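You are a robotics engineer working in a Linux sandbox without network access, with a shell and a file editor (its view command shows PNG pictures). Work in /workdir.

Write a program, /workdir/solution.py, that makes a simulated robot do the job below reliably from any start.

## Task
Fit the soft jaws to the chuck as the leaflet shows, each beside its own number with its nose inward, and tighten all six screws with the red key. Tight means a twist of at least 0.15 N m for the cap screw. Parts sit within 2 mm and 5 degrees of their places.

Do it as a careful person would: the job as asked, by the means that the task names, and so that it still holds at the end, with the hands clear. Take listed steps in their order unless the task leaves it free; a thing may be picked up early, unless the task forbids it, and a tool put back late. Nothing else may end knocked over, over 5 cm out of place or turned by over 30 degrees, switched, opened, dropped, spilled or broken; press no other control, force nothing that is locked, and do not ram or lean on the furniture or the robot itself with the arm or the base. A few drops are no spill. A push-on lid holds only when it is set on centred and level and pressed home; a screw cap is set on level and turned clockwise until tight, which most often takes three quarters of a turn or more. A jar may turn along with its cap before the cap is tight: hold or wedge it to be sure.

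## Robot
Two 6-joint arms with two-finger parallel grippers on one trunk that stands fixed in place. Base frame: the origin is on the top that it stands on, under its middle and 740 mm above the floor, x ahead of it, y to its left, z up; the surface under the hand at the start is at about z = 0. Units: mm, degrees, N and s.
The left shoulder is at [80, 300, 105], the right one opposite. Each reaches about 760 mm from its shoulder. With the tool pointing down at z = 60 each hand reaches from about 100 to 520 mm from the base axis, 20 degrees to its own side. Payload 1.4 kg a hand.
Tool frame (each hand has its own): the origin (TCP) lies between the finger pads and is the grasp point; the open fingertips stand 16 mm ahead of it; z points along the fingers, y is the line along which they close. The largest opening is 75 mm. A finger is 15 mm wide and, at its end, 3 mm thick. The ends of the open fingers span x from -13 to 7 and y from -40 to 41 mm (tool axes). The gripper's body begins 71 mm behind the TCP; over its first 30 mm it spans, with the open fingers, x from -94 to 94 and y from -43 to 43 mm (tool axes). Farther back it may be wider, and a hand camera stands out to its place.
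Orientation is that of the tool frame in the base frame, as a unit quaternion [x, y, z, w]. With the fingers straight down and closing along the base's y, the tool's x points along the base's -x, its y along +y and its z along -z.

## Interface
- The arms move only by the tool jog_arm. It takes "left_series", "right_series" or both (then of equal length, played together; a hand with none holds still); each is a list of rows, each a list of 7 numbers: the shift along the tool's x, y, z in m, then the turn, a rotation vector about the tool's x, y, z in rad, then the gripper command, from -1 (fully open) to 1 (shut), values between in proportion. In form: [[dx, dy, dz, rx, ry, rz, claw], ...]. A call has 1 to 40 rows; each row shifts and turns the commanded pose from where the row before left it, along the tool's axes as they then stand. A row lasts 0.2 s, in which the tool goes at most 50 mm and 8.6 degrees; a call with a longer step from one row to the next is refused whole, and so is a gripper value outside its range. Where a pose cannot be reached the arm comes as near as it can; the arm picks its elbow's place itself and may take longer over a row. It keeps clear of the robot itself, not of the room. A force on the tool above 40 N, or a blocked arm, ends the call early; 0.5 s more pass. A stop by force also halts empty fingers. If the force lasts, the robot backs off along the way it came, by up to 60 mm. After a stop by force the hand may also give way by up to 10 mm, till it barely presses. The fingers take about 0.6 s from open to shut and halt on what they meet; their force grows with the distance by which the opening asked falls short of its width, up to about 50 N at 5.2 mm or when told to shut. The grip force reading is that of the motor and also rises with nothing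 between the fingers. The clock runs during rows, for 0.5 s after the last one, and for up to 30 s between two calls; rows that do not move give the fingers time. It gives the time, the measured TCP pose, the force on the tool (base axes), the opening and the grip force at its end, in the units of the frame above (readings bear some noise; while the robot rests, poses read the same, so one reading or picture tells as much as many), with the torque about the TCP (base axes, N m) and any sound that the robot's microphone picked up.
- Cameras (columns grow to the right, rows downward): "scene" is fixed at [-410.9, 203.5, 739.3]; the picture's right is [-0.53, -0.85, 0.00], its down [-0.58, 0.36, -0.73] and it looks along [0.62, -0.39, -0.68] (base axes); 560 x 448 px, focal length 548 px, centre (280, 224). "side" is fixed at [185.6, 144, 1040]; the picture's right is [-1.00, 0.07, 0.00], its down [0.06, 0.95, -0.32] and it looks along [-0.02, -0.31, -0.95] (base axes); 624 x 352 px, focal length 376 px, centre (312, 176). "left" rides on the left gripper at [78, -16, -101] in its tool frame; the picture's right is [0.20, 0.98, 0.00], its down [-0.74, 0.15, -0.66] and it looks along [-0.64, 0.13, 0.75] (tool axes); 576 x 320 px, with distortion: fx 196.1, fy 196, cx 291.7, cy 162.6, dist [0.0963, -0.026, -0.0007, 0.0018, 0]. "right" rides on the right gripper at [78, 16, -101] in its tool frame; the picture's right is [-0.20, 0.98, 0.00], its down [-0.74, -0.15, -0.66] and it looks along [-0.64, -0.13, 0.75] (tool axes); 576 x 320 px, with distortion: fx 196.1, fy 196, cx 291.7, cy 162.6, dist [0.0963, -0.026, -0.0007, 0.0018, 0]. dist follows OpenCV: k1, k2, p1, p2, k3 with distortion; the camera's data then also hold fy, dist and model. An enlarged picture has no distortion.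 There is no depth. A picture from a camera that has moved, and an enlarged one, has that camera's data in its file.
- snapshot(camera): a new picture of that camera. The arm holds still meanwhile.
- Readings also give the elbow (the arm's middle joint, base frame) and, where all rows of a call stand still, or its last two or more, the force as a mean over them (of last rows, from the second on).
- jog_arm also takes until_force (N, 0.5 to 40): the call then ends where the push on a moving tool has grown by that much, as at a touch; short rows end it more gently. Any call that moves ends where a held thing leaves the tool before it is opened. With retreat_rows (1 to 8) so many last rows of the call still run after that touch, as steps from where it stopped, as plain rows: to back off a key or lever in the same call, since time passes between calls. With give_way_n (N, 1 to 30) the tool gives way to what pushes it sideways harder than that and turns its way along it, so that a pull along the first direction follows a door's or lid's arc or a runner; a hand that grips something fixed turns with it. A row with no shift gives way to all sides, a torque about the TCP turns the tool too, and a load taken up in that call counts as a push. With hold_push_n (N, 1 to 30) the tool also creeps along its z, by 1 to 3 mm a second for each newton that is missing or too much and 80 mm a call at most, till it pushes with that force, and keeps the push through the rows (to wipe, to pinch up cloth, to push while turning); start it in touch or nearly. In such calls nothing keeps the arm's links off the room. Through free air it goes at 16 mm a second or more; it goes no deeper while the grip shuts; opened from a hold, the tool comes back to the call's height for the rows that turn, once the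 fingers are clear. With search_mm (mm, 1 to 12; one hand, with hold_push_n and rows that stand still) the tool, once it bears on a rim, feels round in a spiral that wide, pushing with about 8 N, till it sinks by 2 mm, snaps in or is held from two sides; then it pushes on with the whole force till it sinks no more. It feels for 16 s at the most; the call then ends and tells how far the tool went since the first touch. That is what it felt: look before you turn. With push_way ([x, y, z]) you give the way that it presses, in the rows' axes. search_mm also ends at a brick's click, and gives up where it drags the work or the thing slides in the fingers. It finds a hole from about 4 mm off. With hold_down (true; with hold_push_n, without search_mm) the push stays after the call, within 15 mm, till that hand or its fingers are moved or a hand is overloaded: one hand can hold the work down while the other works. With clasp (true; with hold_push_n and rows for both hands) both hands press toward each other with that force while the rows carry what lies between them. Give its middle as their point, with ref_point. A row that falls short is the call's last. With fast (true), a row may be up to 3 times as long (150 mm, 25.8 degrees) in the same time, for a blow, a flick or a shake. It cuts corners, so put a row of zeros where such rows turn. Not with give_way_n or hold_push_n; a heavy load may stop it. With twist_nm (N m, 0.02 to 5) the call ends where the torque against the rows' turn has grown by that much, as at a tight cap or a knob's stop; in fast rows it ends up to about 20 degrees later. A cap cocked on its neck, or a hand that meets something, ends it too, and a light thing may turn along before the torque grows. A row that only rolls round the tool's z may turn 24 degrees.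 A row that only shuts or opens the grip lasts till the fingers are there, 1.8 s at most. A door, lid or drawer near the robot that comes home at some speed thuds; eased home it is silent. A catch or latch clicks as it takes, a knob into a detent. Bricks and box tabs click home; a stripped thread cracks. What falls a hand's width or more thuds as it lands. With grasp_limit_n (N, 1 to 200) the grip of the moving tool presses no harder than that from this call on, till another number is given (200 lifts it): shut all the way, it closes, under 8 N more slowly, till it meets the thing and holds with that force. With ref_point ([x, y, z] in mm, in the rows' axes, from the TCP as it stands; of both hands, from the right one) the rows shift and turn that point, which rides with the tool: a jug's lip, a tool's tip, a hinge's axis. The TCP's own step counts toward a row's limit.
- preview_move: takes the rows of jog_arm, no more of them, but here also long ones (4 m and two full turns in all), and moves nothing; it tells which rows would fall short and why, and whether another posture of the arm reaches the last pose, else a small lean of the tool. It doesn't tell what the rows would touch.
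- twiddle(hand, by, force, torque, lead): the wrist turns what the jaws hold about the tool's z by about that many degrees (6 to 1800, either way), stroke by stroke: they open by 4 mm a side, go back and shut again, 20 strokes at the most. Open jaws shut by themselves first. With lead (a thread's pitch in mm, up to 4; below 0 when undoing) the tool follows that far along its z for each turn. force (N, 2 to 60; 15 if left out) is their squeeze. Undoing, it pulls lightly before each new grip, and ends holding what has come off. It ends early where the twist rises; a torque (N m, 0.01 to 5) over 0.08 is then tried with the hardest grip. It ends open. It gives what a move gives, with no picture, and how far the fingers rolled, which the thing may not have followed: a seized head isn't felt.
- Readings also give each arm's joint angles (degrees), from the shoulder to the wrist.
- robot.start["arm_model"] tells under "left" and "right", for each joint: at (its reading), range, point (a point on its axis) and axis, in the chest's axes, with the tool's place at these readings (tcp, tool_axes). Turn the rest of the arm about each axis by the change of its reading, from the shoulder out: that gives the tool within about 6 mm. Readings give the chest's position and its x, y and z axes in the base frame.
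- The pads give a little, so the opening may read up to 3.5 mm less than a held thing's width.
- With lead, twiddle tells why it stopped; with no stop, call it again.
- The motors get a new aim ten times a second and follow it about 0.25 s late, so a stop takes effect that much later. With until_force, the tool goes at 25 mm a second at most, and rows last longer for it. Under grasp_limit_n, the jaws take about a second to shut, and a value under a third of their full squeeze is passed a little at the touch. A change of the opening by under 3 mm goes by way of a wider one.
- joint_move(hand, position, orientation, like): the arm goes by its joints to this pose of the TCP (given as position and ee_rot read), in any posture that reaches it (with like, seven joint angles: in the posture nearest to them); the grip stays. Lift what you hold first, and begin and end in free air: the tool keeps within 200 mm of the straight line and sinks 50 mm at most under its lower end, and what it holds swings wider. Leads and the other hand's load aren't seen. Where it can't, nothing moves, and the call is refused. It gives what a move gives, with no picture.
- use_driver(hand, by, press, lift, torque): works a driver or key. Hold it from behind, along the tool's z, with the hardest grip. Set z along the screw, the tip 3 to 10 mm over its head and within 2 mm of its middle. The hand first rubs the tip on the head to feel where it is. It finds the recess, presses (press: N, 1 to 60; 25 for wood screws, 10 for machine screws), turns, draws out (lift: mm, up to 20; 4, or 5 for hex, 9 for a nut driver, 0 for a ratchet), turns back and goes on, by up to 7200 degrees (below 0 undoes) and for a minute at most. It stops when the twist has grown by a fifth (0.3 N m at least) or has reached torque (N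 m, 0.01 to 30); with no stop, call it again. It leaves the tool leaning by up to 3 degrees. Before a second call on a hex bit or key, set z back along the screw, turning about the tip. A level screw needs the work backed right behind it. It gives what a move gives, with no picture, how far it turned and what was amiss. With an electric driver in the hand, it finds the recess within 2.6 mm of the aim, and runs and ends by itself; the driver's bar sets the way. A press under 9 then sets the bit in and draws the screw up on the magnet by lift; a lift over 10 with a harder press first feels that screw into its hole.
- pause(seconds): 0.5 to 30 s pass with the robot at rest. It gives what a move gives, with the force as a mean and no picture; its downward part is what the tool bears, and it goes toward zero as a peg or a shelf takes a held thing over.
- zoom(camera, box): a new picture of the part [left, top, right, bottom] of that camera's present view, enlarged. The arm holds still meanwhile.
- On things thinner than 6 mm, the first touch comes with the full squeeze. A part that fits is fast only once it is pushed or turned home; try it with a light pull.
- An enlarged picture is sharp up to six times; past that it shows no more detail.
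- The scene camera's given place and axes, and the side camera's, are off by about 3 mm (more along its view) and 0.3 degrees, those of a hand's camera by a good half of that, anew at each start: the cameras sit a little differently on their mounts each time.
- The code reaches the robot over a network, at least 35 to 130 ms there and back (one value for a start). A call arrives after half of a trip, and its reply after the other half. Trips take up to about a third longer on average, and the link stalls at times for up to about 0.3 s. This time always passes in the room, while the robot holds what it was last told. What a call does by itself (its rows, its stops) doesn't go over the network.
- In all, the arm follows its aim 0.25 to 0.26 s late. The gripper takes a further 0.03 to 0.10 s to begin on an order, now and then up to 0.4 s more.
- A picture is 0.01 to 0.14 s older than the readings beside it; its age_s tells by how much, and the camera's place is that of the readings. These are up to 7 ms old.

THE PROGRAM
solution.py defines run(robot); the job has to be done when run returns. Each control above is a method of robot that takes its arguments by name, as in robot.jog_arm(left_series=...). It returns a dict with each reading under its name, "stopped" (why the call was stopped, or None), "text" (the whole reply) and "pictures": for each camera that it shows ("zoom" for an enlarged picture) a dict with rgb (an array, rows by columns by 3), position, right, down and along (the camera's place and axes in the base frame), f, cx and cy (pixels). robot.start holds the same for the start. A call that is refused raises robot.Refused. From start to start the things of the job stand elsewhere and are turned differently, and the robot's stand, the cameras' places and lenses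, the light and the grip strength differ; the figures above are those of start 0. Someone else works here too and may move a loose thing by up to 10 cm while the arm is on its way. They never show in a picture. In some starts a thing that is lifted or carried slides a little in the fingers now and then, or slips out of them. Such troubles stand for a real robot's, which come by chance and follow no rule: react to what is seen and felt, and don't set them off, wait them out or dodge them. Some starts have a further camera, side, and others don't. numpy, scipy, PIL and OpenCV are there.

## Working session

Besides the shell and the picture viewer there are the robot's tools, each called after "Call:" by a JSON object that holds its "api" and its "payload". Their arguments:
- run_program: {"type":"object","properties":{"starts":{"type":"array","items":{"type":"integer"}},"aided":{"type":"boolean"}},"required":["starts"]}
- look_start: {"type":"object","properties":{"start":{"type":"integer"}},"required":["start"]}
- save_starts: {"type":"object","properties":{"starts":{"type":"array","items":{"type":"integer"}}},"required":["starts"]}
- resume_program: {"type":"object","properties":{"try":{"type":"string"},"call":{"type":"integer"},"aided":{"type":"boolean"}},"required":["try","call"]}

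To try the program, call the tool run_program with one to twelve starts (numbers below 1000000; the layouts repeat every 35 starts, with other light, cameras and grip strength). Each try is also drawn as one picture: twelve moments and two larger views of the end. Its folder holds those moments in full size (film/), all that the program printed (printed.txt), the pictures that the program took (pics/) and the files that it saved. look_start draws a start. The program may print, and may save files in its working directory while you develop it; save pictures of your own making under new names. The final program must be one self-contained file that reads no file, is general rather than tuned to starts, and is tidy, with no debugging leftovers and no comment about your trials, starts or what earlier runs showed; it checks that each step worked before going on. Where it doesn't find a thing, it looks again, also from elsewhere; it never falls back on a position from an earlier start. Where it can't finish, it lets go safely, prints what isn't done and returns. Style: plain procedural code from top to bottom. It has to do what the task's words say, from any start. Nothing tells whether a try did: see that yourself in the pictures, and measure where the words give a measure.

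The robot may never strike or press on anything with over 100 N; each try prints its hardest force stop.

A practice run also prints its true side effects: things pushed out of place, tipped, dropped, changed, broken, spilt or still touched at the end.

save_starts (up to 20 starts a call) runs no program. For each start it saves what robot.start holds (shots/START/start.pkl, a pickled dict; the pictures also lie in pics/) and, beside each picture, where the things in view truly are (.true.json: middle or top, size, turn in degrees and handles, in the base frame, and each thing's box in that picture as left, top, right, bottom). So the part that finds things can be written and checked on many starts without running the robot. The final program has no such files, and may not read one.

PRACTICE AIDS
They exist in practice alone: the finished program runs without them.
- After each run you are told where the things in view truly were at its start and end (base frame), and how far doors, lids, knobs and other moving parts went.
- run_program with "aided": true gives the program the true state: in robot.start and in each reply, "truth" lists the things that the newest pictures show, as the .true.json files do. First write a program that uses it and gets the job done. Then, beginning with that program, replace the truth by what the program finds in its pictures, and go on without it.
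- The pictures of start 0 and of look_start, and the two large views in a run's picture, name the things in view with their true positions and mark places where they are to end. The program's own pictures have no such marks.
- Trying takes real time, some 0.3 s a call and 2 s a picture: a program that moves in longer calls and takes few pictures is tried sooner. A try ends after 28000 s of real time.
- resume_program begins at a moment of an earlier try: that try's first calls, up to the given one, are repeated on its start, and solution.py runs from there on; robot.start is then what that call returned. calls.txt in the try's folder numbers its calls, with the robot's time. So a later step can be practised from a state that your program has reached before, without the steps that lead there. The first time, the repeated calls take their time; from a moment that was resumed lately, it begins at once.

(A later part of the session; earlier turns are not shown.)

```bash
cd /workdir; ls; ls dev tmp; wc -l dev/m*.py dev/rec.py; cat dev/m7.py
```

```text
dev
pics
runs
shots
solution.py
start0
tmp
dev:
__pycache__
ba.py
base.py
dbg.py
head.txt
kin.py
m1.py
m10.py
m2.py
m3.py
m4.py
m5.py
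m6.py
m7.py
m8.py
m9.py
rec.py
vis.py
x1.py

tmp:
a.jpg
b.jpg
build.py
cal.py
cal2.py
cal3.py
cal5.pkl
cal5b.pkl
ck.py
clean.py
dev_029
dev_034
dev_035
dev_041
e1.py
e2.py
e3.py
e4.py
e5.py
ed.py
fake.py
fr.py
grip.py
jm.py
k1.py
k2.py
k3.py
k4.py
kh.py
lg.py
mast.py
mont.py
mount.py
pr.py
pr2.py
pr3.py
rect.py
sb.pkl
scene_0.jpg
scene_1.jpg
scene_2.jpg
scene_3.jpg
sheet.py
side_0.jpg
side_1.jpg
side_2.jpg
side_3.jpg
sm.py
t1.py
t2.py
t3.py
t4.py
tab.py
tb.py
tl.py
tl2.py
tl3.py
tri.py
v.py
wd.py
win.py
   279 dev/m1.py
   101 dev/m10.py
   239 dev/m2.py
   166 dev/m3.py
   221 dev/m4.py
   366 dev/m5.py
   112 dev/m6.py
   225 dev/m7.py
   153 dev/m8.py
   209 dev/m9.py
    59 dev/rec.py
  2130 total
from m6 import *

# ---------------------------------------------------------------- the key

SOCKET, PROUD, PITCH = 4.3, 6.5, 1.25


def mouth_of(hole):
    return apply(hole.jaw.pose, (hole.x, 0, 30))


def check_key(arm, vague=(0, 0, 0, 0, 2.5, 1.5)):
    return check_grip(arm, 4, (5, 5, 5, 3, 3, 1), vague) or check_grip(arm, 24, (15, 5, 15, 3, 15, 1), vague)


def take_key(arm, key):
    """Hold the key deep between the fingers, along its handle, and draw it out."""
    yaw, tilt = grid((0, -8, 8, -16, 16), (50, 55, 60, 65, 70))
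    R = facing(0 * tilt, tilt)
    holds, turns = frame([-12, 0, 99] - R @ [0, 0, -6], R), frame(R=spin(2, yaw * DEG))
    merits = merit(*rate_stack(arm, key.pose @ turns @ holds, (0, 25, 55), 44, [key]), (8, 10)) - np.abs(tilt - 55) / 60 - np.abs(yaw) / 40
    best = np.argmax(merits)
    if merits[best] < -5:
        raise Trouble("the key is out of reach")
    set_gap(arm, 44)
    travel(arm, shifted(key.pose @ turns[best] @ holds[best] @ frame((0, 0, -50)), 25 * UP))
    picture, found = sight(arm, key, 16)
    dbg("key hover", yaw[best], tilt[best], found.share, found.count, between(key.pose, found.pose) / D6, found.doubt)
    if found.share < .55:
        lose(arm, key, "isn't where it was seen")
    key.pose = flat(*apply(found.pose, (0, 0, 90)) - 90 * UP, yaw_of(found.pose))
    home = key.pose @ turns[best]
    T = home @ holds[best]
    glide(arm, shifted(T, 8 * UP) @ frame((0, 0, -30)))
    heed(arm, .6)
    glide(arm, T, 5)
    close_on(arm, key, home, (14, 21))
    grasp, key.home, key.fresh_grip, key.outline = true_pose(arm), home, arm.grip, make_key(home).outline
    glide(arm, shifted(T, 55 * UP), 5)
    if check_key(arm, (3, 0, 0, 0, 3, 1)):
        arm.skew = key.doubt
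        if not has_crept(arm, 5):
            key.home, key.fresh_grip = flat(*(grasp @ arm.grip)[:3, 3], yaw_of(home)), arm.grip


def feel_in(arm, mouth, yaw):
    """Set the tip down here and there about the mouth of a hole, till it goes in."""
    for k in range(24):
        spot = mouth + spin(2, yaw * DEG) @ (polar(np.sqrt(k), 137.5 * k) * [1.6, 1.1, 0])
        steer(arm, straight(arm, mouth[2] + 5, yaw) + [station(spot + z * UP, yaw, push) for z, push in ((5, 0), (5, 0), (3, 0), (1, 1), (0, 4), (-1, 8), (-2, 8), (-2, 8))])
        dbg("   feel", k, spin(2, -yaw * DEG) @ (tip_of(arm) - mouth))
        if goes_on_down(arm, mouth[2], yaw):
            return True
    return False


def put_key(arm):
    key, home = arm.held, arm.held.home
    yaw, foot = yaw_of(home), home[:3, 3]
    travel(arm, shifted(home, 55 * UP) @ inverse(arm.grip))
    check_key(arm)
    settle(arm, shifted(home, 46 * UP) @ inverse(arm.grip), arm.grip[:3, 3])
    if not feel_in(arm, foot + 40 * UP, yaw):
        steer(arm, straight(arm, foot[2] + 55, yaw))
        raise Trouble("the key doesn't find its holder")
    steer(arm, straight(arm, foot[2] + .5, yaw))
    dbg("key down", tip_of(arm) - foot)
    if tip_of(arm)[2] > foot[2] + 12:
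        steer(arm, straight(arm, foot[2] + 55, yaw))
        raise Trouble("the key sticks in its holder")
    key.outline = make_key(home, 36).outline
    let_go(arm, 44)
    glide(arm, shifted(aimed_pose(arm) @ frame((0, 0, -50)), 25 * UP))
    found = sight(arm, key, 12)[1]
    dbg("key home", found.share, found.count)
    if found.share < .55:
        lose(arm, key, "doesn't stand in its holder")


def plan_strokes(arm, head):
    """The yaws between which the arm can turn the key on this screw; at the end it may lean a little."""
    yaws = bearing_of(arm, head) + np.arange(-80, 81)
    poses = frame(head, spin(2, yaws * DEG)) @ inverse(arm.grip)
    spare = room(joints_for(arm, poses))
    free = clearance(arm, joints_for(arm, shifted(poses, -8 * UP)), None, of_kind(arm, "jaw", "screw"), False)
    for n in (120, 70):
        merits = [min(spare[i] + .5, spare[i - n:i].min() + 2.5, free[i - n:i + 1].min() - 3) for i in range(n, len(yaws))]
        dbg("plan strokes", n, max(merits))
        if max(merits) > 0:
            start = yaws[n + np.argmax(np.minimum(merits, 9) - np.abs(np.arange(len(merits)) - len(merits) / 2) / 100)]
            return start, start - n
    raise Trouble("there is no room to turn the key")


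def twist_on(arm):
    """The torque that the key's tip meets."""
    force, moment = (np.array(arm.reading[arm.hand + name], float) for name in ("_ft_force", "_moment"))
    return (moment + np.cross((true_pose(arm)[:3, 3] - tip_of(arm)) / 1000, force))[2]


def rock(place, yaw):
    return [station(place + polar(r, 90 * i), yaw + a, 12) for i, (a, r) in enumerate(zip((4, 4, -5, -5, 0), (1, 1, 1, 1, 0)))]


def is_caught(arm, yaw):
    """A tip that sits in the socket can't be swept to either side."""
    tip, ends = tip_of(arm), []
    for side in (90, -90):
        steer(arm, [station(tip + polar(4.5, yaw + side), yaw)] * 2)
        ends.append(tip_of(arm))
    dbg("      hold", (ends[0] - ends[1]).round(1), np.linalg.norm(ends[0] - ends[1]).round(1))
    return np.linalg.norm(ends[0] - ends[1]) < 4.3


def drag_in(arm, head, yaw, turns):
    """Drag the leaning tip over the head till its edge catches, then rock it upright and round till it drops."""
    way = polar(1, yaw)
    steer(arm, straight(arm, head[2] + 5, held_yaw(arm, yaw)) + swing(head + 5 * UP, held_yaw(arm, yaw), yaw, 8)
          + [station(head - 2 * way + z * UP, yaw, 0, lean * way) for z, lean in ((5, 4), (4, 8), (3, 8))])
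    heed(arm, .5)
    cone = [station(head + polar(2, yaw + a), yaw, 9, polar(lean, yaw + a)) for a, lean in zip(range(0, 480, 60), np.linspace(7, 0, 8))]
    steer(arm, [station(head + x * way, yaw, push, 8 * way) for x, push in ((-2, 3), (-2, 9), (0, 9), (2, 9), (4, 9), (4, 9))] + cone + rock(head, yaw))
    for turned in turns:
        if tip_of(arm)[2] > head[2] - 2.7:
            if not steer(arm, [station(head + polar(1, 90 * i), yaw - turned - 5.5 * i, 12) for i in range(7)], twist_nm=.25):
                steer(arm, rock(head, yaw - turned - 33))


def find_socket(arm, head, yaw, start, known):
    """Set the key into the screw whose head is about there; known tells that the key has just been in it at this yaw."""
    spots = [(0, 0)] * (1 + known) + [(0, 2.2), (0, -2.2), (-3, 0), (3, 0)] + [(-3, 3.5), (3, -3.5), (3, 3.5), (-3, -3.5)] * (not known)
    caught = None
    for k in range(len(spots) + 1):
        yaw, turns = (yaw, ()) if known and k == 0 else (start, (0, 33))
        if caught is None and not spots:
            break
        drag_in(arm, head + (spin(2, yaw * DEG) @ [*spots.pop(0), 0] if caught is None else caught), yaw, turns)
        miss = tip_of(arm) - head
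        off, deep = np.hypot(*miss[:2]), abs(miss[2] + SOCKET) < (1.8 if known else 2.2)
        dbg("   entry", k, caught is not None, spin(2, -yaw * DEG) @ miss, round(held_yaw(arm, yaw) - yaw))
        if deep and (known and off < 3 or off < (5 if known else 8) and is_caught(arm, held_yaw(arm, yaw))):
            return
        caught = miss * [1, 1, 0] if caught is None and turns and -3 < miss[2] < -.3 else None
        steer(arm, straight(arm, head[2] + 6, held_yaw(arm, yaw)))
        check_key(arm)
    steer(arm, straight(arm, head[2] + 15, held_yaw(arm, yaw)))
    raise Trouble("the key doesn't find a screw's socket")


def has_crept(arm, limit):
    """Whether the key has worked its way that far out of its place between the fingers."""
    handle = np.array([0, 0, KEY - 10])
    crept = apply(inverse(arm.held.fresh_grip) @ arm.grip, handle) - handle
    dbg("      crept", crept)
    return np.linalg.norm(crept * [.5, 1, 1]) > limit


def grip_anew(arm, yaw):
    """While the key stands in a socket, open the fingers and shut them at the right place again."""
    key, skew = arm.held, arm.skew
    steer(arm, [station(tip_of(arm), yaw)] * 2)
    pose = flat(*tip_of(arm), yaw)
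    let_go(arm, 28)
    goal = joints_for(arm, pose @ inverse(key.fresh_grip))
    follow(arm, [np.clip(goal, LOW, HIGH)] * 2)
    follow(arm, [np.clip(2 * goal - arm.q, LOW, HIGH)] * 2)
    close_on(arm, key, pose, (14, 21))
    arm.skew = skew
    check_key(arm)


def wring(arm, yaw, end):
    """Turn on by a little at a time, till the twist is well past what is asked."""
    tip = tip_of(arm)
    for more in (3, 6, 9, 12):
        if yaw - more > end - 4:
            steer(arm, [station(tip, yaw - more, 8)] * 2)
            dbg("   wring", more, round(twist_on(arm), 2))
            if more > 3 and twist_on(arm) > .34:
                steer(arm, [station(tip, held_yaw(arm, yaw) + 4)] * 2)
                return True
    return False


def touch_jaw(arm, hole, yaw):
    """Touch the jaw's nose with the key and go on over the hole. Returns the hole's mouth at the height that was felt."""
    nose, place = apply(hole.jaw.pose, (27, 0, 30)) + arm.key_miss, mouth_of(hole) + arm.key_miss
    yaw += min(bearing_of(arm, nose) - bearing_of(arm, place), 0) - 4
    travel(arm, flat(*nose + 22 * UP, yaw - 5) @ inverse(arm.grip))
    check_key(arm)
    steer(arm, [station(nose + z * UP, yaw, push) for z, push in ((18, 0), (14, 0), (10, 0), (6, 0), (3, 1), (1, 4), (0, 9), (0, 9))])
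    level = tip_of(arm)[2]
    dbg("touch", spin(2, -yaw * DEG) @ (tip_of(arm) - nose), arm.key_miss)
    steer(arm, straight(arm, level + 14, yaw) + [station([*(nose + (place - nose) * s)[:2], level + 14], yaw) for s in (.25, .5, .75, 1)])
    if abs(level - nose[2]) > 8:
        raise Trouble("the key doesn't meet the jaw")
    return np.r_[place[:2], level]


def tighten(arm, hole):
    """Turn one screw down in strokes till it is tight."""
    start, end = plan_strokes(arm, mouth_of(hole) + PROUD * UP)
    place, yaw = touch_jaw(arm, hole, start), start
    head = place + (PROUD - min(hole.turned * PITCH / 360, 5)) * UP
    for stroke in range(40):
        find_socket(arm, head, yaw, start, stroke > 0)
        first, before = held_yaw(arm, yaw), tip_of(arm)
        head += (before + SOCKET * UP - head) * (.4 if stroke else [1, 1, .7])
        if stroke == 2:
            arm.key_miss = arm.key_miss + .7 * (head - place) * [1, 1, 0]
        stop = first - end > 10 and steer(arm, swing(before, first, end, 7.5, 12), twist_nm=.25)
        last = held_yaw(arm, yaw)
        hole.turned += first - last
        head[2] -= (first - last) * PITCH / 360
        dbg("   stroke", round(hole.turned), tip_of(arm) - before, round(head[2] - place[2], 1), round(last - end), round(twist_on(arm), 2), bool(stop))
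        hole.tight = bool(stop) and wring(arm, last, end)
        check_key(arm)
        if has_crept(arm, 2.5) and abs(tip_of(arm)[2] + SOCKET - head[2]) < 1.8 and is_caught(arm, held_yaw(arm, yaw)):
            grip_anew(arm, held_yaw(arm, yaw))
        if hole.tight or hole.turned > 2600:
            break
        yaw = last + 60 * ((start - last + 3) // 60)
    steer(arm, straight(arm, place[2] + 20, held_yaw(arm, yaw)))
    if not hole.tight:
        raise Trouble("a screw doesn't get tight")
```

```bash
cd /workdir; cat dev/m10.py; cat dev/rec.py; cat dev/head.txt
```

```text
from m9 import *

# ---------------------------------------------------------------- the job


def tighten_a_screw(arm, job, hole):
    """If this screw has given trouble twice, see first that it is there."""
    hole.tries += 1
    if arm.held and (hole.tries % 3 == 0 or has_crept(arm, 7)):
        put_key(arm)
    if hole.tries % 3 == 0:
        check_hole(arm, hole)
    if not arm.held:
        if not of_kind(arm, "key") and not survey(arm, arm.hints.get("key", job.chuck.pose[:3, 3]), 450, spot_key, 10):
            raise Trouble("the key isn't found")
        take_key(arm, of_kind(arm, "key")[0])
    tighten(arm, hole)


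def look_round(arm, job):
    job.chuck = find_chuck(arm)
    park(arm.other)
    survey(arm, job.chuck.pose[:3, 3], 520, spot_tools, 12)
    find_screws(arm, job.chuck)
    find_jaws(arm, job.chuck)
    arm.floor = arm.other.floor = 60.


def next_step(arm, job):
    """Do what is due next. Returns False when nothing is left."""
    seated = [jaw for jaw in of_kind(arm, "jaw") if jaw.placed]
    if len(seated) == 3 and not job.holes:
        job.holes = list_holes(arm, seated)
    empty, slack = [h for h in job.holes if not h.screw], [h for h in job.holes if not h.tight]
    if not job.chuck:
        look_round(arm, job)
    elif len(seated) < 3:
        fit_a_jaw(arm, job.chuck)
    elif empty:
        set_a_screw(arm, job.chuck, empty[::-1] if job.failures % 4 > 1 else empty)
    elif slack:
        tighten_a_screw(arm, job, min(slack, key=lambda hole: hole.tries))
    elif arm.held:
        put_key(arm)
    else:
        return False
    return True


def attempt(arm, job):
    """Take the next step; after a mishap, bring the hand up. Returns False when there is no going on."""
    try:
        going, job.failures = next_step(arm, job), 0
    except (Trouble, arm.robot.Refused) as trouble:
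        print("Trying again:", trouble)
        dbg("TROUBLE", trouble)
        job.failures += 1
        going = job.failures < 12
        if not arm.held:
            withdraw(arm)
    return going


def begin(robot):
    right, left = make_arm(robot, "right"), make_arm(robot, "left")
    right.other, left.other = left, right
    right.things = left.things = [make_mast()]
    right.hints = left.hints = {}
    right.key_miss = np.zeros(3)
    return right, Bag(chuck=None, holes=[], failures=0)


def finish(arm, job):
    """Put down what the hand still holds, and take the arm away."""
    for _ in range(3):
        try:
            if arm.held:
                {"key": put_key, "screw": lay_screw, "jaw": lambda _: set_down(arm, arm.held.stood)}[arm.held.kind](arm)
            return park(arm) if job.chuck else None
        except (Trouble, arm.robot.Refused) as trouble:
            print("Trying again:", trouble)


def report(arm, job):
    jaws = sum(jaw.placed for jaw in of_kind(arm, "jaw"))
    screws, tight = sum(bool(hole.screw) for hole in job.holes), sum(hole.tight for hole in job.holes)
    if tight == 6 and of_kind(arm, "key") and not arm.held:
        print("Done: three jaws are fitted, six screws are tight and the key is back in its holder.")
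    elif tight == 6:
        print("Not done: the key isn't back in its holder.")
    else:
        print("Not done: %d jaws aren't fitted, %d screws aren't in and %d aren't tight." % (3 - jaws, 6 - screws, 6 - tight))


def run(robot):
    arm, job = begin(robot)
    for _ in range(90):
        if not attempt(arm, job):
            break
    finish(arm, job)
    report(arm, job)
"""Development helpers: call counting, checkpoints."""
import pickle, time, copy, types, sys, traceback
from m10 import *
np.set_printoptions(precision=2,suppress=True,linewidth=200)
NOW=[0]; LOG=[]
class Counted:
    def __init__(s,robot,n=0): s.r=robot; s.n=n; s.start=robot.start; s.Refused=robot.Refused
    def __getattr__(s,name):
        f=getattr(s.r,name)
        def g(**k):
            out=f(**k); s.n+=1; s.last=out; NOW[0]=s.n
            open('trace.txt','a').write('#%d %s %s\n%s\n'%(s.n,name,{a:(len(v) if a.endswith('series') else v) for a,v in k.items()},out['text'] if name!='zoom' else ''))
            if out.get('sound') or 'sound' in out['text'] or 'heard' in out['text']: dbg('  [call %d] SOUND'%s.n,[l for l in out['text'].split('\n') if 'sound' in l or 'heard' in l])
            return out
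        return g
class Pk(pickle.Pickler):
    def persistent_id(s,o): return o.__name__ if isinstance(o,types.FunctionType) and o.__name__.endswith('_outline') else None
class Un(pickle.Unpickler):
    def persistent_load(s,n): return globals()[n]
    def find_class(s,m,n): return globals()[n] if n.endswith('_outline') else super().find_class(m,n)
def save(name,robot,arms,**state):
    for a in arms: a.robot=None; a.reading={k:v for k,v in a.reading.items() if k!='pictures'}
    with open(name+'.pkl','wb') as f: Pk(f).dump((robot.n,arms,state))
    for a in arms: a.robot=robot
def load(path,robot):
    n,arms,state=Un(open(path,'rb')).load(); r=Counted(robot,n)
    for a in arms: a.robot=r
    return r,arms,state
def pack(pic):
    p=copy.copy(pic); p.blurs={}; p.rgb=cv2.imencode(".jpg",(pic.rgb if pic.rgb.dtype=="u1" else np.clip(np.exp(pic.rgb/40)-24.5,0,255).astype("u1"))[...,::-1],[1,96,cv2.IMWRITE_JPEG_SAMPLING_FACTOR,cv2.IMWRITE_JPEG_SAMPLING_FACTOR_444])[1]; p.hidden=cv2.imencode('.png',pic.hidden)[1]; return p
def record(tag,pic,thing,pose,**more): LOG.append(dict(tag=tag,pic=pack(pic),outline=thing.outline if thing else None,pose=pose,call=NOW[0],**more))
def dump():
    with open('log.pkl','ab') as f:
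        for e in LOG: Pk(f).dump(e)
    LOG.clear()
def hook():
    space=globals(); _locate,_wide=locate,wide_view
    def locate_(picture,thing,poses,*a,**k):
        f=_locate(picture,thing,poses,*a,**k); record(thing.kind,picture,thing,f.pose.copy(),prior=poses[0].copy(),share=f.share); return f
    def wide_(arm):
        p=_wide(arm); record('wide',p,None,None); return p
    space['locate'],space['wide_view']=locate_,wide_
def drive(robot,resume=None,steps=90,until=None,prep=None,most_bad=99):
    hook(); t0=time.time(); c0=time.process_time()
    if resume: robot,(A,L),S=load('/workdir/runs/'+resume+'.pkl',robot); job=S['job']; n0=int(resume.split('/s')[-1])+1
    else: robot=Counted(robot); A,job=begin(robot); n0=0
    if prep: prep(A,job)
    bad=0
    try:
        for n in range(n0,n0+steps):
            going=attempt(A,job); bad+=job.failures>0
            save('s%d'%n,robot,[A,A.other],job=job); dump()
            dbg('== step %d call %d at %.0f s cpu %.0f sim %.0f'%(n,robot.n,time.time()-t0,time.process_time()-c0,A.reading['time']))
            if not going: finish(A,job); break
            if bad>most_bad or until and until(A,job): break
        report(A,job)
    except Exception: traceback.print_exc(file=sys.stdout)
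    finally: dump()
    return A,job
"""Fit the three soft jaws to the chuck, put in their six screws and tighten them with the red key.

Things are found by fitting their outlines to enlarged pictures of the hand cameras. The arm is first
calibrated on the chuck; the last millimetres of each fit are found by touch. Units: mm and degrees.
"""
```

```bash
cd /workdir; cat dev/m1.py dev/m2.py
```

```text
import cv2
import numpy as np
from functools import partial
from types import SimpleNamespace as Bag
from scipy.optimize import least_squares
from scipy.spatial.transform import Rotation

# ---------------------------------------------------------------- geometry

DEG = np.pi / 180
UP = np.array([0., 0., 1.])
DOWNWARD = np.diag([-1., 1., -1.])
def dbg(*a):  # DBG
    print(*a, file=open("dbg.txt", "a"))  # DBG
D6 = np.array([1, 1, 1, DEG, DEG, DEG])  # DBG


def turn(vector):
    return cv2.Rodrigues(np.asarray(vector, float))[0]


def turn_of(R):
    return Rotation.from_matrix(R).as_rotvec()


def spin(axis, angle):
    """Rotation matrices about a coordinate axis (0, 1, 2), for any array of angles in radians."""
    angle = np.asarray(angle, float)
    i, j = (axis + 1) % 3, (axis + 2) % 3
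    R = np.zeros(angle.shape + (3, 3))
    R[..., axis, axis] = 1
    R[..., i, i] = R[..., j, j] = np.cos(angle)
    R[..., j, i] = np.sin(angle)
    R[..., i, j] = -R[..., j, i]
    return R


def frame(p=(0, 0, 0), R=np.eye(3)):
    p, R = np.asarray(p, float), np.asarray(R, float)
    T = np.zeros(np.broadcast_shapes(p.shape[:-1], R.shape[:-2]) + (4, 4))
    T[..., :3, :3], T[..., :3, 3], T[..., 3, 3] = R, p, 1
    return T


def inverse(T):
    return np.linalg.inv(T)


def apply(T, points):
    return np.asarray(points, float) @ np.swapaxes(T[..., :3, :3], -1, -2) + (T[..., None, :3, 3] if T.ndim > 2 else T[:3, 3])


def nudge(v):
    return frame(v[:3], turn(v[3:]))


def between(A, B):
    D = inverse(A) @ B
    return np.r_[D[:3, 3], turn_of(D[:3, :3])]


def shifted(T, by):
    return frame(by) @ T


def flat(x, y, z, yaw):
    return frame((x, y, z), spin(2, yaw * DEG))


def yaw_of(T):
    return np.arctan2(T[1, 0], T[0, 0]) / DEG


def wrap(angle, period=360):
    return (angle + period / 2) % period - period / 2


def unit(v):
    return v / (np.linalg.norm(v, axis=-1, keepdims=True) + 1e-12)


def polar(radius, angle, z=0.):
    return np.stack(np.broadcast_arrays(radius * np.cos(angle * DEG), radius * np.sin(angle * DEG), z), -1)


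def facing(yaw, tilt, lean=0.):
    """Tool axes: fingers down, tilted toward the heading (camera below them) and leant sideways."""
    return spin(2, np.asarray(yaw) * DEG) @ spin(1, -np.asarray(tilt) * DEG) @ DOWNWARD @ spin(0, np.asarray(lean) * DEG)


def grid(*axes):
    return [a.ravel().astype(float) for a in np.meshgrid(*axes, indexing="ij")]


# ---------------------------------------------------------------- the arm

LOW = np.array([-140, -86, 24, -86, -80, -116]) * DEG
HIGH = np.array([140, 110, 170, 86.5, 80, 116]) * DEG
SLACK = np.array([.2, .27, .33, .3, .3, .25]) * DEG
GIVE = np.array([1, 1, 1, 7., 7, 7])


class Trouble(Exception):
    """A step that can't be done as it was begun."""


def read_pose(reading, hand):
    return frame(reading[hand + "_position"], Rotation.from_quat(reading[hand + "_ee_rot"]).as_matrix())


def make_arm(robot, hand):
    """Link lengths and camera mount from the robot's own description."""
    start = robot.start
    model, picture = start["arm_model"][hand], start["pictures"][hand]
    chest = np.array(start["chest position"], float)
    point, axis = np.array(model["point"], float), unit(np.array(model["axis"], float))
    axes = Rotation.from_matrix(np.array(model["tool_axes"]).T).as_matrix()
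    wrist = point[5] + axis[5] * ((point[6] - point[5]) @ axis[5])
    upper, fore = point[3] - point[1], point[4] - point[3]
    arm = Bag(robot=robot, hand=hand, base=point[0, :2], height=point[1, 2] + chest[2],
              offset=np.linalg.norm((point[1] - point[0])[:2]), upper=np.linalg.norm(upper), fore=np.linalg.norm(fore),
              crook=model["at"][3] * DEG - np.arctan2(np.cross(upper, fore) @ axis[3], upper @ fore),
              neck=np.linalg.norm(wrist - point[4]), tcp=axes.T @ (np.array(model["tcp"]) - wrist))
    tool = frame(start[hand + "_position"], axes)
    arm.lens = {k: picture[k] for k in ("f", "cx", "cy", "dist")}
    arm.size = picture["rgb"].shape[1::-1]
    arm.stated_mount = arm.mount = inverse(tool) @ camera_pose(picture)
    arm.bias, arm.sag, arm.lift = np.zeros(6), np.zeros(6), 0.
    arm.claw, arm.held, arm.samples, arm.blocked, arm.floor = -1., None, [], [], 105.
    arm.dice = np.random.default_rng(0)
    take_reading(arm, start)
    arm.aim, arm.way = arm.q.copy(), np.zeros(6)
    return arm


def forward(arm, q, links=False):
    q = np.asarray(q, float)
    yaw = spin(2, q[..., 0])

    def link(pitch, length):
        return length * (yaw @ spin(1, pitch))[..., 2]
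    pitch = q[..., 1] + q[..., 2] + q[..., 3] - np.pi
    shoulder = np.r_[arm.base, arm.height] + arm.offset * yaw[..., 0]
    elbow = shoulder + link(q[..., 1], arm.upper)
    hinge = elbow + link(q[..., 1] + q[..., 2] - arm.crook, arm.fore)
    wrist = hinge - link(pitch, arm.neck)
    neck = yaw @ spin(1, pitch) @ DOWNWARD
    R = neck @ spin(0, q[..., 4]) @ spin(2, q[..., 5])
    T = frame(wrist + R @ arm.tcp, R)
    return (T, shoulder, elbow, hinge, wrist, neck) if links else T


def backward(arm, T):
    R = T[..., :3, :3]
    wrist = T[..., :3, 3] - R @ arm.tcp
    dx, dy = wrist[..., 0] - arm.base[0], wrist[..., 1] - arm.base[1]
    yaw = np.arctan2(dy, dx)
    M = spin(2, -yaw) @ R
    pitch = np.arctan2(-M[..., 0, 2], -M[..., 2, 2])
    r = np.hypot(dx, dy) - arm.offset + arm.neck * np.sin(pitch)
    z = wrist[..., 2] - arm.height + arm.neck * np.cos(pitch)
    bend = np.arccos(np.clip((r * r + z * z - arm.upper ** 2 - arm.fore ** 2) / (2 * arm.upper * arm.fore), -1, 1))
    shoulder = np.arctan2(r, z) - np.arctan2(arm.fore * np.sin(bend), arm.upper + arm.fore * np.cos(bend))
    elbow = bend + arm.crook
    return np.stack([yaw, shoulder, elbow, wrap(pitch + np.pi - shoulder - elbow, 2 * np.pi),
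                     np.arcsin(np.clip(-M[..., 1, 2], -1, 1)), np.arctan2(M[..., 1, 0], M[..., 1, 1])], -1)


def droop(arm, q):
    """Lever of the hand's weight about each joint, in units of 100 mm."""
    T, shoulder, elbow, hinge, wrist, neck = forward(arm, q, True)
    weight = wrist + 90 * T[..., :3, 2]

    def lever(point, axis):
        return -(np.cross(axis, weight - point))[..., 2] / 100
    zero = np.zeros(np.shape(q)[:-1])
    side = neck[..., 1]
    return np.stack([zero, lever(shoulder, side), lever(elbow, side), lever(hinge, side), lever(wrist, neck[..., 0]), zero], -1)


def true_pose(arm, q=None):
    q = arm.q if q is None else q
    return shifted(forward(arm, q + arm.bias + arm.sag * droop(arm, q)), arm.lift * UP)


def joints_for(arm, T):
    """The joint readings at which the tool truly stands at T."""
    q = backward(arm, shifted(T, -arm.lift * UP))
    return q - arm.bias - arm.sag * droop(arm, q)


def room(q):
    """Degrees left to the nearest joint limit."""
    return np.minimum(q - LOW, HIGH - q).min(-1) / DEG


def take_reading(arm, reading):
    arm.reading = reading
    arm.q = backward(arm, read_pose(reading, arm.hand))
    arm.gap = reading[arm.hand + "_finger_gap"]


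def lose(arm, thing, why):
    """Forget a thing that isn't where it was, but remember where to begin looking for it."""
    arm.things[:] = [t for t in arm.things if t is not thing]
    arm.hints[thing.kind] = thing.pose[:3, 3]
    raise Trouble("the %s %s" % (thing.kind, why))


def play(arm, aims, **options):
    """Send joint aims as rows of jog_arm. Returns why it stopped, or None."""
    path = [arm.aim]
    for q in aims:
        n = 1
        while True:
            part = path[-1] + (q - path[-1]) * np.arange(n + 1)[:, None] / n
            T = forward(arm, part)
            D = inverse(T[:-1]) @ T[1:]
            if np.linalg.norm(D[:, :3, 3], axis=1).max() < 45 and np.linalg.norm(turn_of(D[:, :3, :3]), axis=1).max() < 8.3 * DEG:
                break
            n += 1
        path += list(part[1:])
    path = np.array(path)
    T = forward(arm, path)
    D = inverse(T[:-1]) @ T[1:]
    rows = np.c_[D[:, :3, 3] / 1000, turn_of(D[:, :3, :3]), np.full(len(D), arm.claw)].tolist()
    for k in range(0, len(rows), 40):
        reading = arm.robot.jog_arm(**{arm.hand + "_series": rows[k:k + 40]}, **options)
        take_reading(arm, reading)
        stop, dropped = reading["stopped"], arm.held and arm.gap < arm.held.width - 3.5
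        if "out of reach" in reading["text"]: dbg("SHORT", [l for l in reading["text"].split("\n") if "out of reach" in l])  # DBG
        if "out of reach" in reading["text"]:
            stop = "out of reach"
        if stop or dropped:
            dbg("STOP", stop, arm.gap, arm.q / DEG)
            arm.aim, arm.way = arm.q.copy(), np.zeros(6)
        if dropped:
            thing, arm.held = arm.held, None
            thing.pose, arm.claw = true_pose(arm) @ arm.grip, -.2
            play(arm, [arm.aim] * 2)
            lose(arm, thing, "slipped from the fingers")
        if stop:
            if not options or stop == "out of reach":
                arm.blocked.append(path[min(np.argmin(np.abs(path - arm.q).max(1)) + 1, len(path) - 1)])
            return stop
    for step in np.diff(path, axis=0):
        arm.way = np.clip(arm.way + step / SLACK, -1, 1)
    arm.aim = path[-1]
    return None


def camera_pose(picture):
    axes = np.c_[picture["right"], picture["down"], picture["along"]]
    return frame(picture["position"], Rotation.from_matrix(axes).as_matrix())


def lens_pixels(arm, X):
    """Pixels, in the hand camera's plain picture, of points given in its own frame."""
    x = X[..., :2] / np.maximum(X[..., 2:], 1)
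    r2 = np.minimum((x * x).sum(-1, keepdims=True), 3.5)
    k = arm.lens["dist"]
    return arm.lens["f"] * x * (1 + k[0] * r2 + k[1] * r2 * r2) + [arm.lens["cx"], arm.lens["cy"]]


def zoom_box(size, pixels, pad):
    size = np.array(size, float)
    low, high = np.clip(pixels.min(0) - pad, 0, size), np.clip(pixels.max(0) + pad, 0, size)
    half = size / 2 * np.clip(((high - low) / size).max(), 1 / 6, 1)
    middle = np.clip((low + high) / 2, half, size - half)
    return [int(round(v)) for v in np.r_[middle - half, middle + half]]


def look(arm, points=None, pad=8, box=None):
    """An enlarged picture of the hand camera that holds these points of the room."""
    pose = true_pose(arm) @ arm.mount
    if box is None:
        box = zoom_box(arm.size, lens_pixels(arm, apply(inverse(pose), points)), pad)
    picture = arm.robot.zoom(camera=arm.hand, box=box)["pictures"]["zoom"]
    return Bag(rgb=picture["rgb"], f=picture["f"], cx=picture["cx"], cy=picture["cy"], pose=pose, q=arm.q.copy(), gap=arm.gap)
from m1 import *

# ---------------------------------------------------------------- fitting outlines to pictures
# An outline is an array with a row per edge point: place, tangent, outward direction, the colour
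# weights by which the inside exceeds the outside (zeros: any contrast), and the normal of its face.

DARK, LIGHT, ANY = (-.33, -.34, -.33), (.33, .34, .33), (0, 0, 0)
HUES = [(1, -.7, -.3), (.5, .5, -1), (-1, .2, .8)]


def edge_rows(places, tangents, outward, colour, face):
    places = np.atleast_2d(places)
    return np.hstack([np.broadcast_to(np.asarray(a, float), places.shape) for a in (places, tangents, outward, colour, face)])


def ring(middle, radius, colour, n=24, start=0, end=360, face=UP):
    a = (start + (end - start) * (np.arange(n) + .5) / n) * DEG
    out = np.c_[np.cos(a), np.sin(a), 0 * a]
    return edge_rows(np.array(middle) + radius * out, np.cross(UP, out), out, colour, face)


def segment(a, b, outward, colour, n=6, face=(0, 0, 0)):
    a, b = np.array(a, float), np.array(b, float)
    return edge_rows(a + (b - a) * (np.arange(n)[:, None] + 1) / (n + 1), unit(b - a), outward, colour, face)


def patch(middle, u, v, colour, n=6, sides=(0, 1, 2, 3)):
    """The border of a rectangle with half sides u and v; it faces along u x v."""
    middle, u, v = (np.array(a, float) for a in (middle, u, v))
    borders = [(u, v), (v, u), (-u, v), (-v, u)]
    return np.vstack([segment(middle + o - t, middle + o + t, unit(o), colour, n, unit(np.cross(u, v))) for o, t in [borders[k] for k in sides]])


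def barrel(eye, radius, low, high, colour, n=8):
    """The two silhouette lines of a cylinder about the z axis, seen from eye."""
    toward = np.arctan2(eye[1], eye[0]) / DEG
    half = np.arccos(min(1, radius / max(np.hypot(eye[0], eye[1]), 1e-6))) / DEG
    return np.vstack([segment(polar(radius, a, low), polar(radius, a, high), polar(1, a), colour, n) for a in (toward - half, toward + half)])


def pixels(picture, X):
    return picture.f * X[..., :2] / np.maximum(X[..., 2:], 10) + [picture.cx - .5, picture.cy - .5]


def project(picture, points):
    return pixels(picture, apply(inverse(picture.pose), points))


def rays(picture, u):
    u = np.asarray(u, float)
    d = np.concatenate([(u - [picture.cx - .5, picture.cy - .5]) / picture.f, np.ones(u.shape[:-1] + (1,))], -1)
    return unit(d @ picture.pose[:3, :3].T)


def at_height(picture, u, z):
    d, eye = rays(picture, u), picture.pose[:3, 3]
    return eye + d * (z - eye[2]) / np.minimum(d[..., 2:], -1e-3)


def sample(image, u):
    grid_u = u.reshape(u.shape[0], -1, 2).astype("f4")
    return cv2.remap(image, grid_u[..., 0], grid_u[..., 1], cv2.INTER_LINEAR, borderMode=cv2.BORDER_REPLICATE).reshape(*u.shape[:-1], -1)


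def in_sight(picture, X):
    """Which points of the camera's frame lie in the picture and are not behind the hand."""
    u = pixels(picture, X)
    h, w = picture.rgb.shape[:2]
    ok = (X[..., 2] > 20) & (u[..., 0] > 3) & (u[..., 0] < w - 4) & (u[..., 1] > 3) & (u[..., 1] < h - 4)
    ok[ok] = picture.hidden[u[ok][:, 1].astype(int), u[ok][:, 0].astype(int)] == 0
    return ok


def lay_outline(picture, T, outline):
    """The outline's points that the picture can show: rows, their numbers, pixels and outward normals."""
    C = inverse(picture.pose) @ T
    eye = inverse(C)[:3, 3]
    rows = outline(eye) if callable(outline) else outline
    X = apply(C, rows[:, :3])
    faced = (unit(eye - rows[:, :3]) * rows[:, 12:]).sum(1) >= .12 * np.abs(rows[:, 12:]).max(1)
    index = np.nonzero(faced & in_sight(picture, X))[0]
    rows, X = rows[index], X[index]
    u = pixels(picture, X)
    along, out = (pixels(picture, X + .05 * rows[:, k:k + 3] @ C[:3, :3].T) - u for k in (3, 6))
    normal = unit(along[:, ::-1] * [1, -1])
    return rows, index, u, normal * np.where((normal * out).sum(1) < 0, -1, 1)[:, None]


def contrast(change, colour, share):
    return np.where(np.abs(colour).sum(1)[:, None] > 0, np.einsum("nkc,nc->nk", change, colour), share * np.linalg.norm(change, axis=2))


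def blurred(picture, sigma):
    if sigma not in picture.blurs:
        picture.blurs[sigma] = cv2.GaussianBlur(picture.rgb.astype("f4"), (0, 0), sigma)
    return picture.blurs[sigma]


def find_edges(picture, u, normal, colour, reach):
    """Distance along each normal to the best edge within reach, and its strength."""
    s = np.arange(-int(reach * 2) - 3, int(reach * 2) + 4) / 2
    line, side = u[:, None] + s[None, :, None] * normal[:, None], 1.5 * (normal[:, ::-1] * [1, -1])[:, None]
    profile = sum(sample(blurred(picture, 1.), line + k * side) for k in (-1, 0, 1)) / 3
    g, s = contrast((profile[:, :-4] - profile[:, 4:]) / 2, colour, .58), s[2:-2]
    peak = (g[:, 1:-1] >= g[:, :-2]) & (g[:, 1:-1] > g[:, 2:])
    merit = np.sqrt(np.maximum(g[:, 1:-1], 0)) * (1 - .5 * (s[1:-1] / (reach + .5)) ** 2)
    k, i = np.argmax(np.where(peak, merit, -1), axis=1) + 1, np.arange(len(u))
    a, b, c, peak = g[i, k - 1], g[i, k], g[i, k + 1], peak[i, k - 1]
    return s[k] + peak * .25 * (a - c) / np.minimum(a - 2 * b + c, -1e-6), b * peak


def edge_slopes(picture, T, places, targets, normal):
    """Pixel misses of outline points, and how they change with a small move of the thing."""
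    C = inverse(picture.pose) @ T
    X = apply(C, places)
    g = (picture.f / X[:, 2:] * np.c_[normal, -(normal * X[:, :2]).sum(1) / X[:, 2]]) @ C[:3, :3]
    return ((targets - pixels(picture, X)) * normal).sum(1), np.c_[g, np.cross(places, g)]


def fit(pictures, prior, outline, spread, start=None, reaches=(9, 6, 4, 2.5, 2.5), weak=1.2):
    """The pose that lays the outline on the pictures' edges. spread: trust in the prior (mm, degrees)."""
    T = prior if start is None else start
    trust = np.diag(1 / np.r_[spread[:3], np.array(spread[3:]) * DEG] ** 2)
    for reach in reaches:
        found, shown = [], 0
        for picture in pictures:
            rows, index, u, normal = lay_outline(picture, T, outline)
            shown += len(rows)
            if len(rows):
                s, strength = find_edges(picture, u, normal, rows[:, 9:12], reach)
                k = strength > weak
                found.append((picture, rows[k, :3], (u + s[:, None] * normal)[k], normal[k], np.minimum(strength[k] / (4 * weak), 1), index[k]))
        if sum(len(f[1]) for f in found) < 6:
            return Bag(pose=T, share=0., count=0, shown=shown, doubt=np.full(6, 99.), found=[])
        for k in range(4):
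            H, b, misses = trust.copy(), -trust @ between(prior, T), []
            for picture, places, targets, normal, weight, _ in found:
                miss, J = edge_slopes(picture, T, places, targets, normal)
                weight = weight / (1 + (miss / (reach * (.4 if k else .8))) ** 2) ** 2
                H += J.T @ (J * weight[:, None])
                b += J.T @ (weight * miss)
                misses.append(miss)
            T = T @ nudge(np.linalg.solve(H, b))
    count = int((np.abs(np.concatenate(misses)) < 1.2).sum())
    return Bag(pose=T, share=count / shown, count=count, shown=shown, found=found, information=H,
               doubt=np.sqrt(np.diag(np.linalg.inv(H))) / [1, 1, 1, DEG, DEG, DEG])


def slide(picture, poses, outline, span, level=None):
    """Of these poses, each slid over the picture by up to span pixels, the best on its edges: (score, pose)."""
    sigma = max(1., round(span / 12))
    image = blurred(picture, sigma)
    slope = [cv2.Sobel(image, -1, 1 - k, k) * (sigma / 8) * (picture.hidden == 0)[..., None] for k in (0, 1)]
    for g in slope:
        g[[0, -1]] = g[:, [0, -1]] = 0
    steps = np.arange(-np.ceil(span / sigma), np.ceil(span / sigma) + 1) * sigma
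    shifts = np.c_[tuple(grid(steps, steps))]
    best, eye = (-1., poses[0]), picture.pose[:3, 3]
    open_view = Bag(**{**vars(picture), "hidden": np.zeros_like(picture.hidden)})
    for T in poses:
        rows, _, u, normal = lay_outline(open_view, T, outline)
        if len(rows) < 8:
            continue
        where = u[:, None] + shifts
        change = -sum(sample(slope[k], where) * normal[:, k, None, None] for k in (0, 1))
        score = np.tanh(contrast(change, rows[:, 9:12], .3) / 5).sum(0) / (len(rows) + 8)
        k = np.argmax(score)
        if score[k] > best[0]:
            middle = apply(T, rows[:, :3].mean(0))
            target = project(picture, middle) + shifts[k]
            moved = eye + rays(picture, target) * np.linalg.norm(middle - eye) if level is None else at_height(picture, target, middle[2])
            best = score[k], shifted(T, moved - middle)
    return best


def hand_shapes(gap):
    """Convex pieces of the hand, in the tool's frame."""
    finger = np.array([[6, 0, 17], [6, 3, 17], [-6, 0, 17], [-6, 3, 17], [7, 0, -50], [7, 23, -50], [-60, 0, -27], [-60, 16, -27], [-97, 0, -42], [-97, 23, -42], [-97, 23, -55], [-97, 0, -55]], float) + [0, gap / 2, 0]
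    wide = max(43, gap / 2 + 24)
    return [finger, finger * [1, -1, 1], np.c_[tuple(grid([-97, 8], [-wide, wide], [-76, -50]))]]


def cover(picture, points, margin=0, mask=None):
    """Mark the convex hull of these points as hidden."""
    mask = picture.hidden if mask is None else mask
    hull = cv2.convexHull(np.clip(project(picture, points), -8000, 8000).round().astype("i4"))
    cv2.fillConvexPoly(mask, hull, 1)
    if margin:
        cv2.polylines(mask, [hull], True, 1, 2 * int(margin) + 1)


def prepare(picture, mount=None):
    picture.blurs, picture.hidden = {}, np.zeros(picture.rgb.shape[:2], "u1")
    if mount is not None:
        for shape in hand_shapes(picture.gap):
            cover(picture, apply(picture.pose @ inverse(mount), shape), 2 + picture.f / 110)
    return picture


def drum(eye, radius, low, high, colour, n=8, ends=(1, 1), chamfer=0.):
    """The silhouette of a cylinder about the z axis, with its lower and upper end where asked."""
    toward = np.arctan2(eye[1], eye[0]) / DEG
    rows = [barrel(eye, radius, low, high, colour, n)]
    for z, wanted, near in ((low, ends[0], eye[2] > low), (high, ends[1], eye[2] < high)):
        if wanted:
            middle = toward + (0 if near else 180)
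            rows.append(ring((0, 0, z), radius - chamfer, colour, 10, middle - 75, middle + 75, (0, 0, 0)))
    return np.vstack(rows)


def unless_overlapped(rows, eye, inside):
    """Turn away the rows whose line of sight passes through another piece."""
    way = unit(rows[:, :3] - eye)
    crossed = inside(rows[:, None, :3] + np.arange(-45, 45, 1.5)[:, None] * way[:, None]).any(1)
    rows[crossed, 12:] = way[crossed]
    return rows


def in_drum(radius, low, high):
    return lambda P: (P[..., 0] ** 2 + P[..., 1] ** 2 < radius ** 2) & (P[..., 2] > low) & (P[..., 2] < high)


def rounded_box(eye, middle, half, radius, colour, counts):
    """The silhouette lines of a box with rounded edges."""
    core, rows = np.array(half, float) - radius, []
    for k in range(3):
        i, j, axis = (k + 1) % 3, (k + 2) % 3, np.eye(3)[k]
        for si, sj in zip(*grid((-1, 1), (-1, 1))):
            corner = np.zeros(3)
            corner[i], corner[j] = si * core[i], sj * core[j]
            view = (eye - middle - corner) * (1 - axis)
            out = unit(np.cross(axis, view))
            out *= np.sign(out[i] * si + out[j] * sj)
            lean = radius / np.linalg.norm(view)
            out = out * np.sqrt(1 - lean ** 2) + unit(view) * lean
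            on_rim = out[i] * si > -.02 and out[j] * sj > -.02
            place = middle + corner + radius * out
            rows.append(segment(place - axis * (core[k] + 1), place + axis * (core[k] + 1), out, colour, counts[k], (0, 0, 0) if on_rim else -unit(view)))
    return np.vstack(rows)
```

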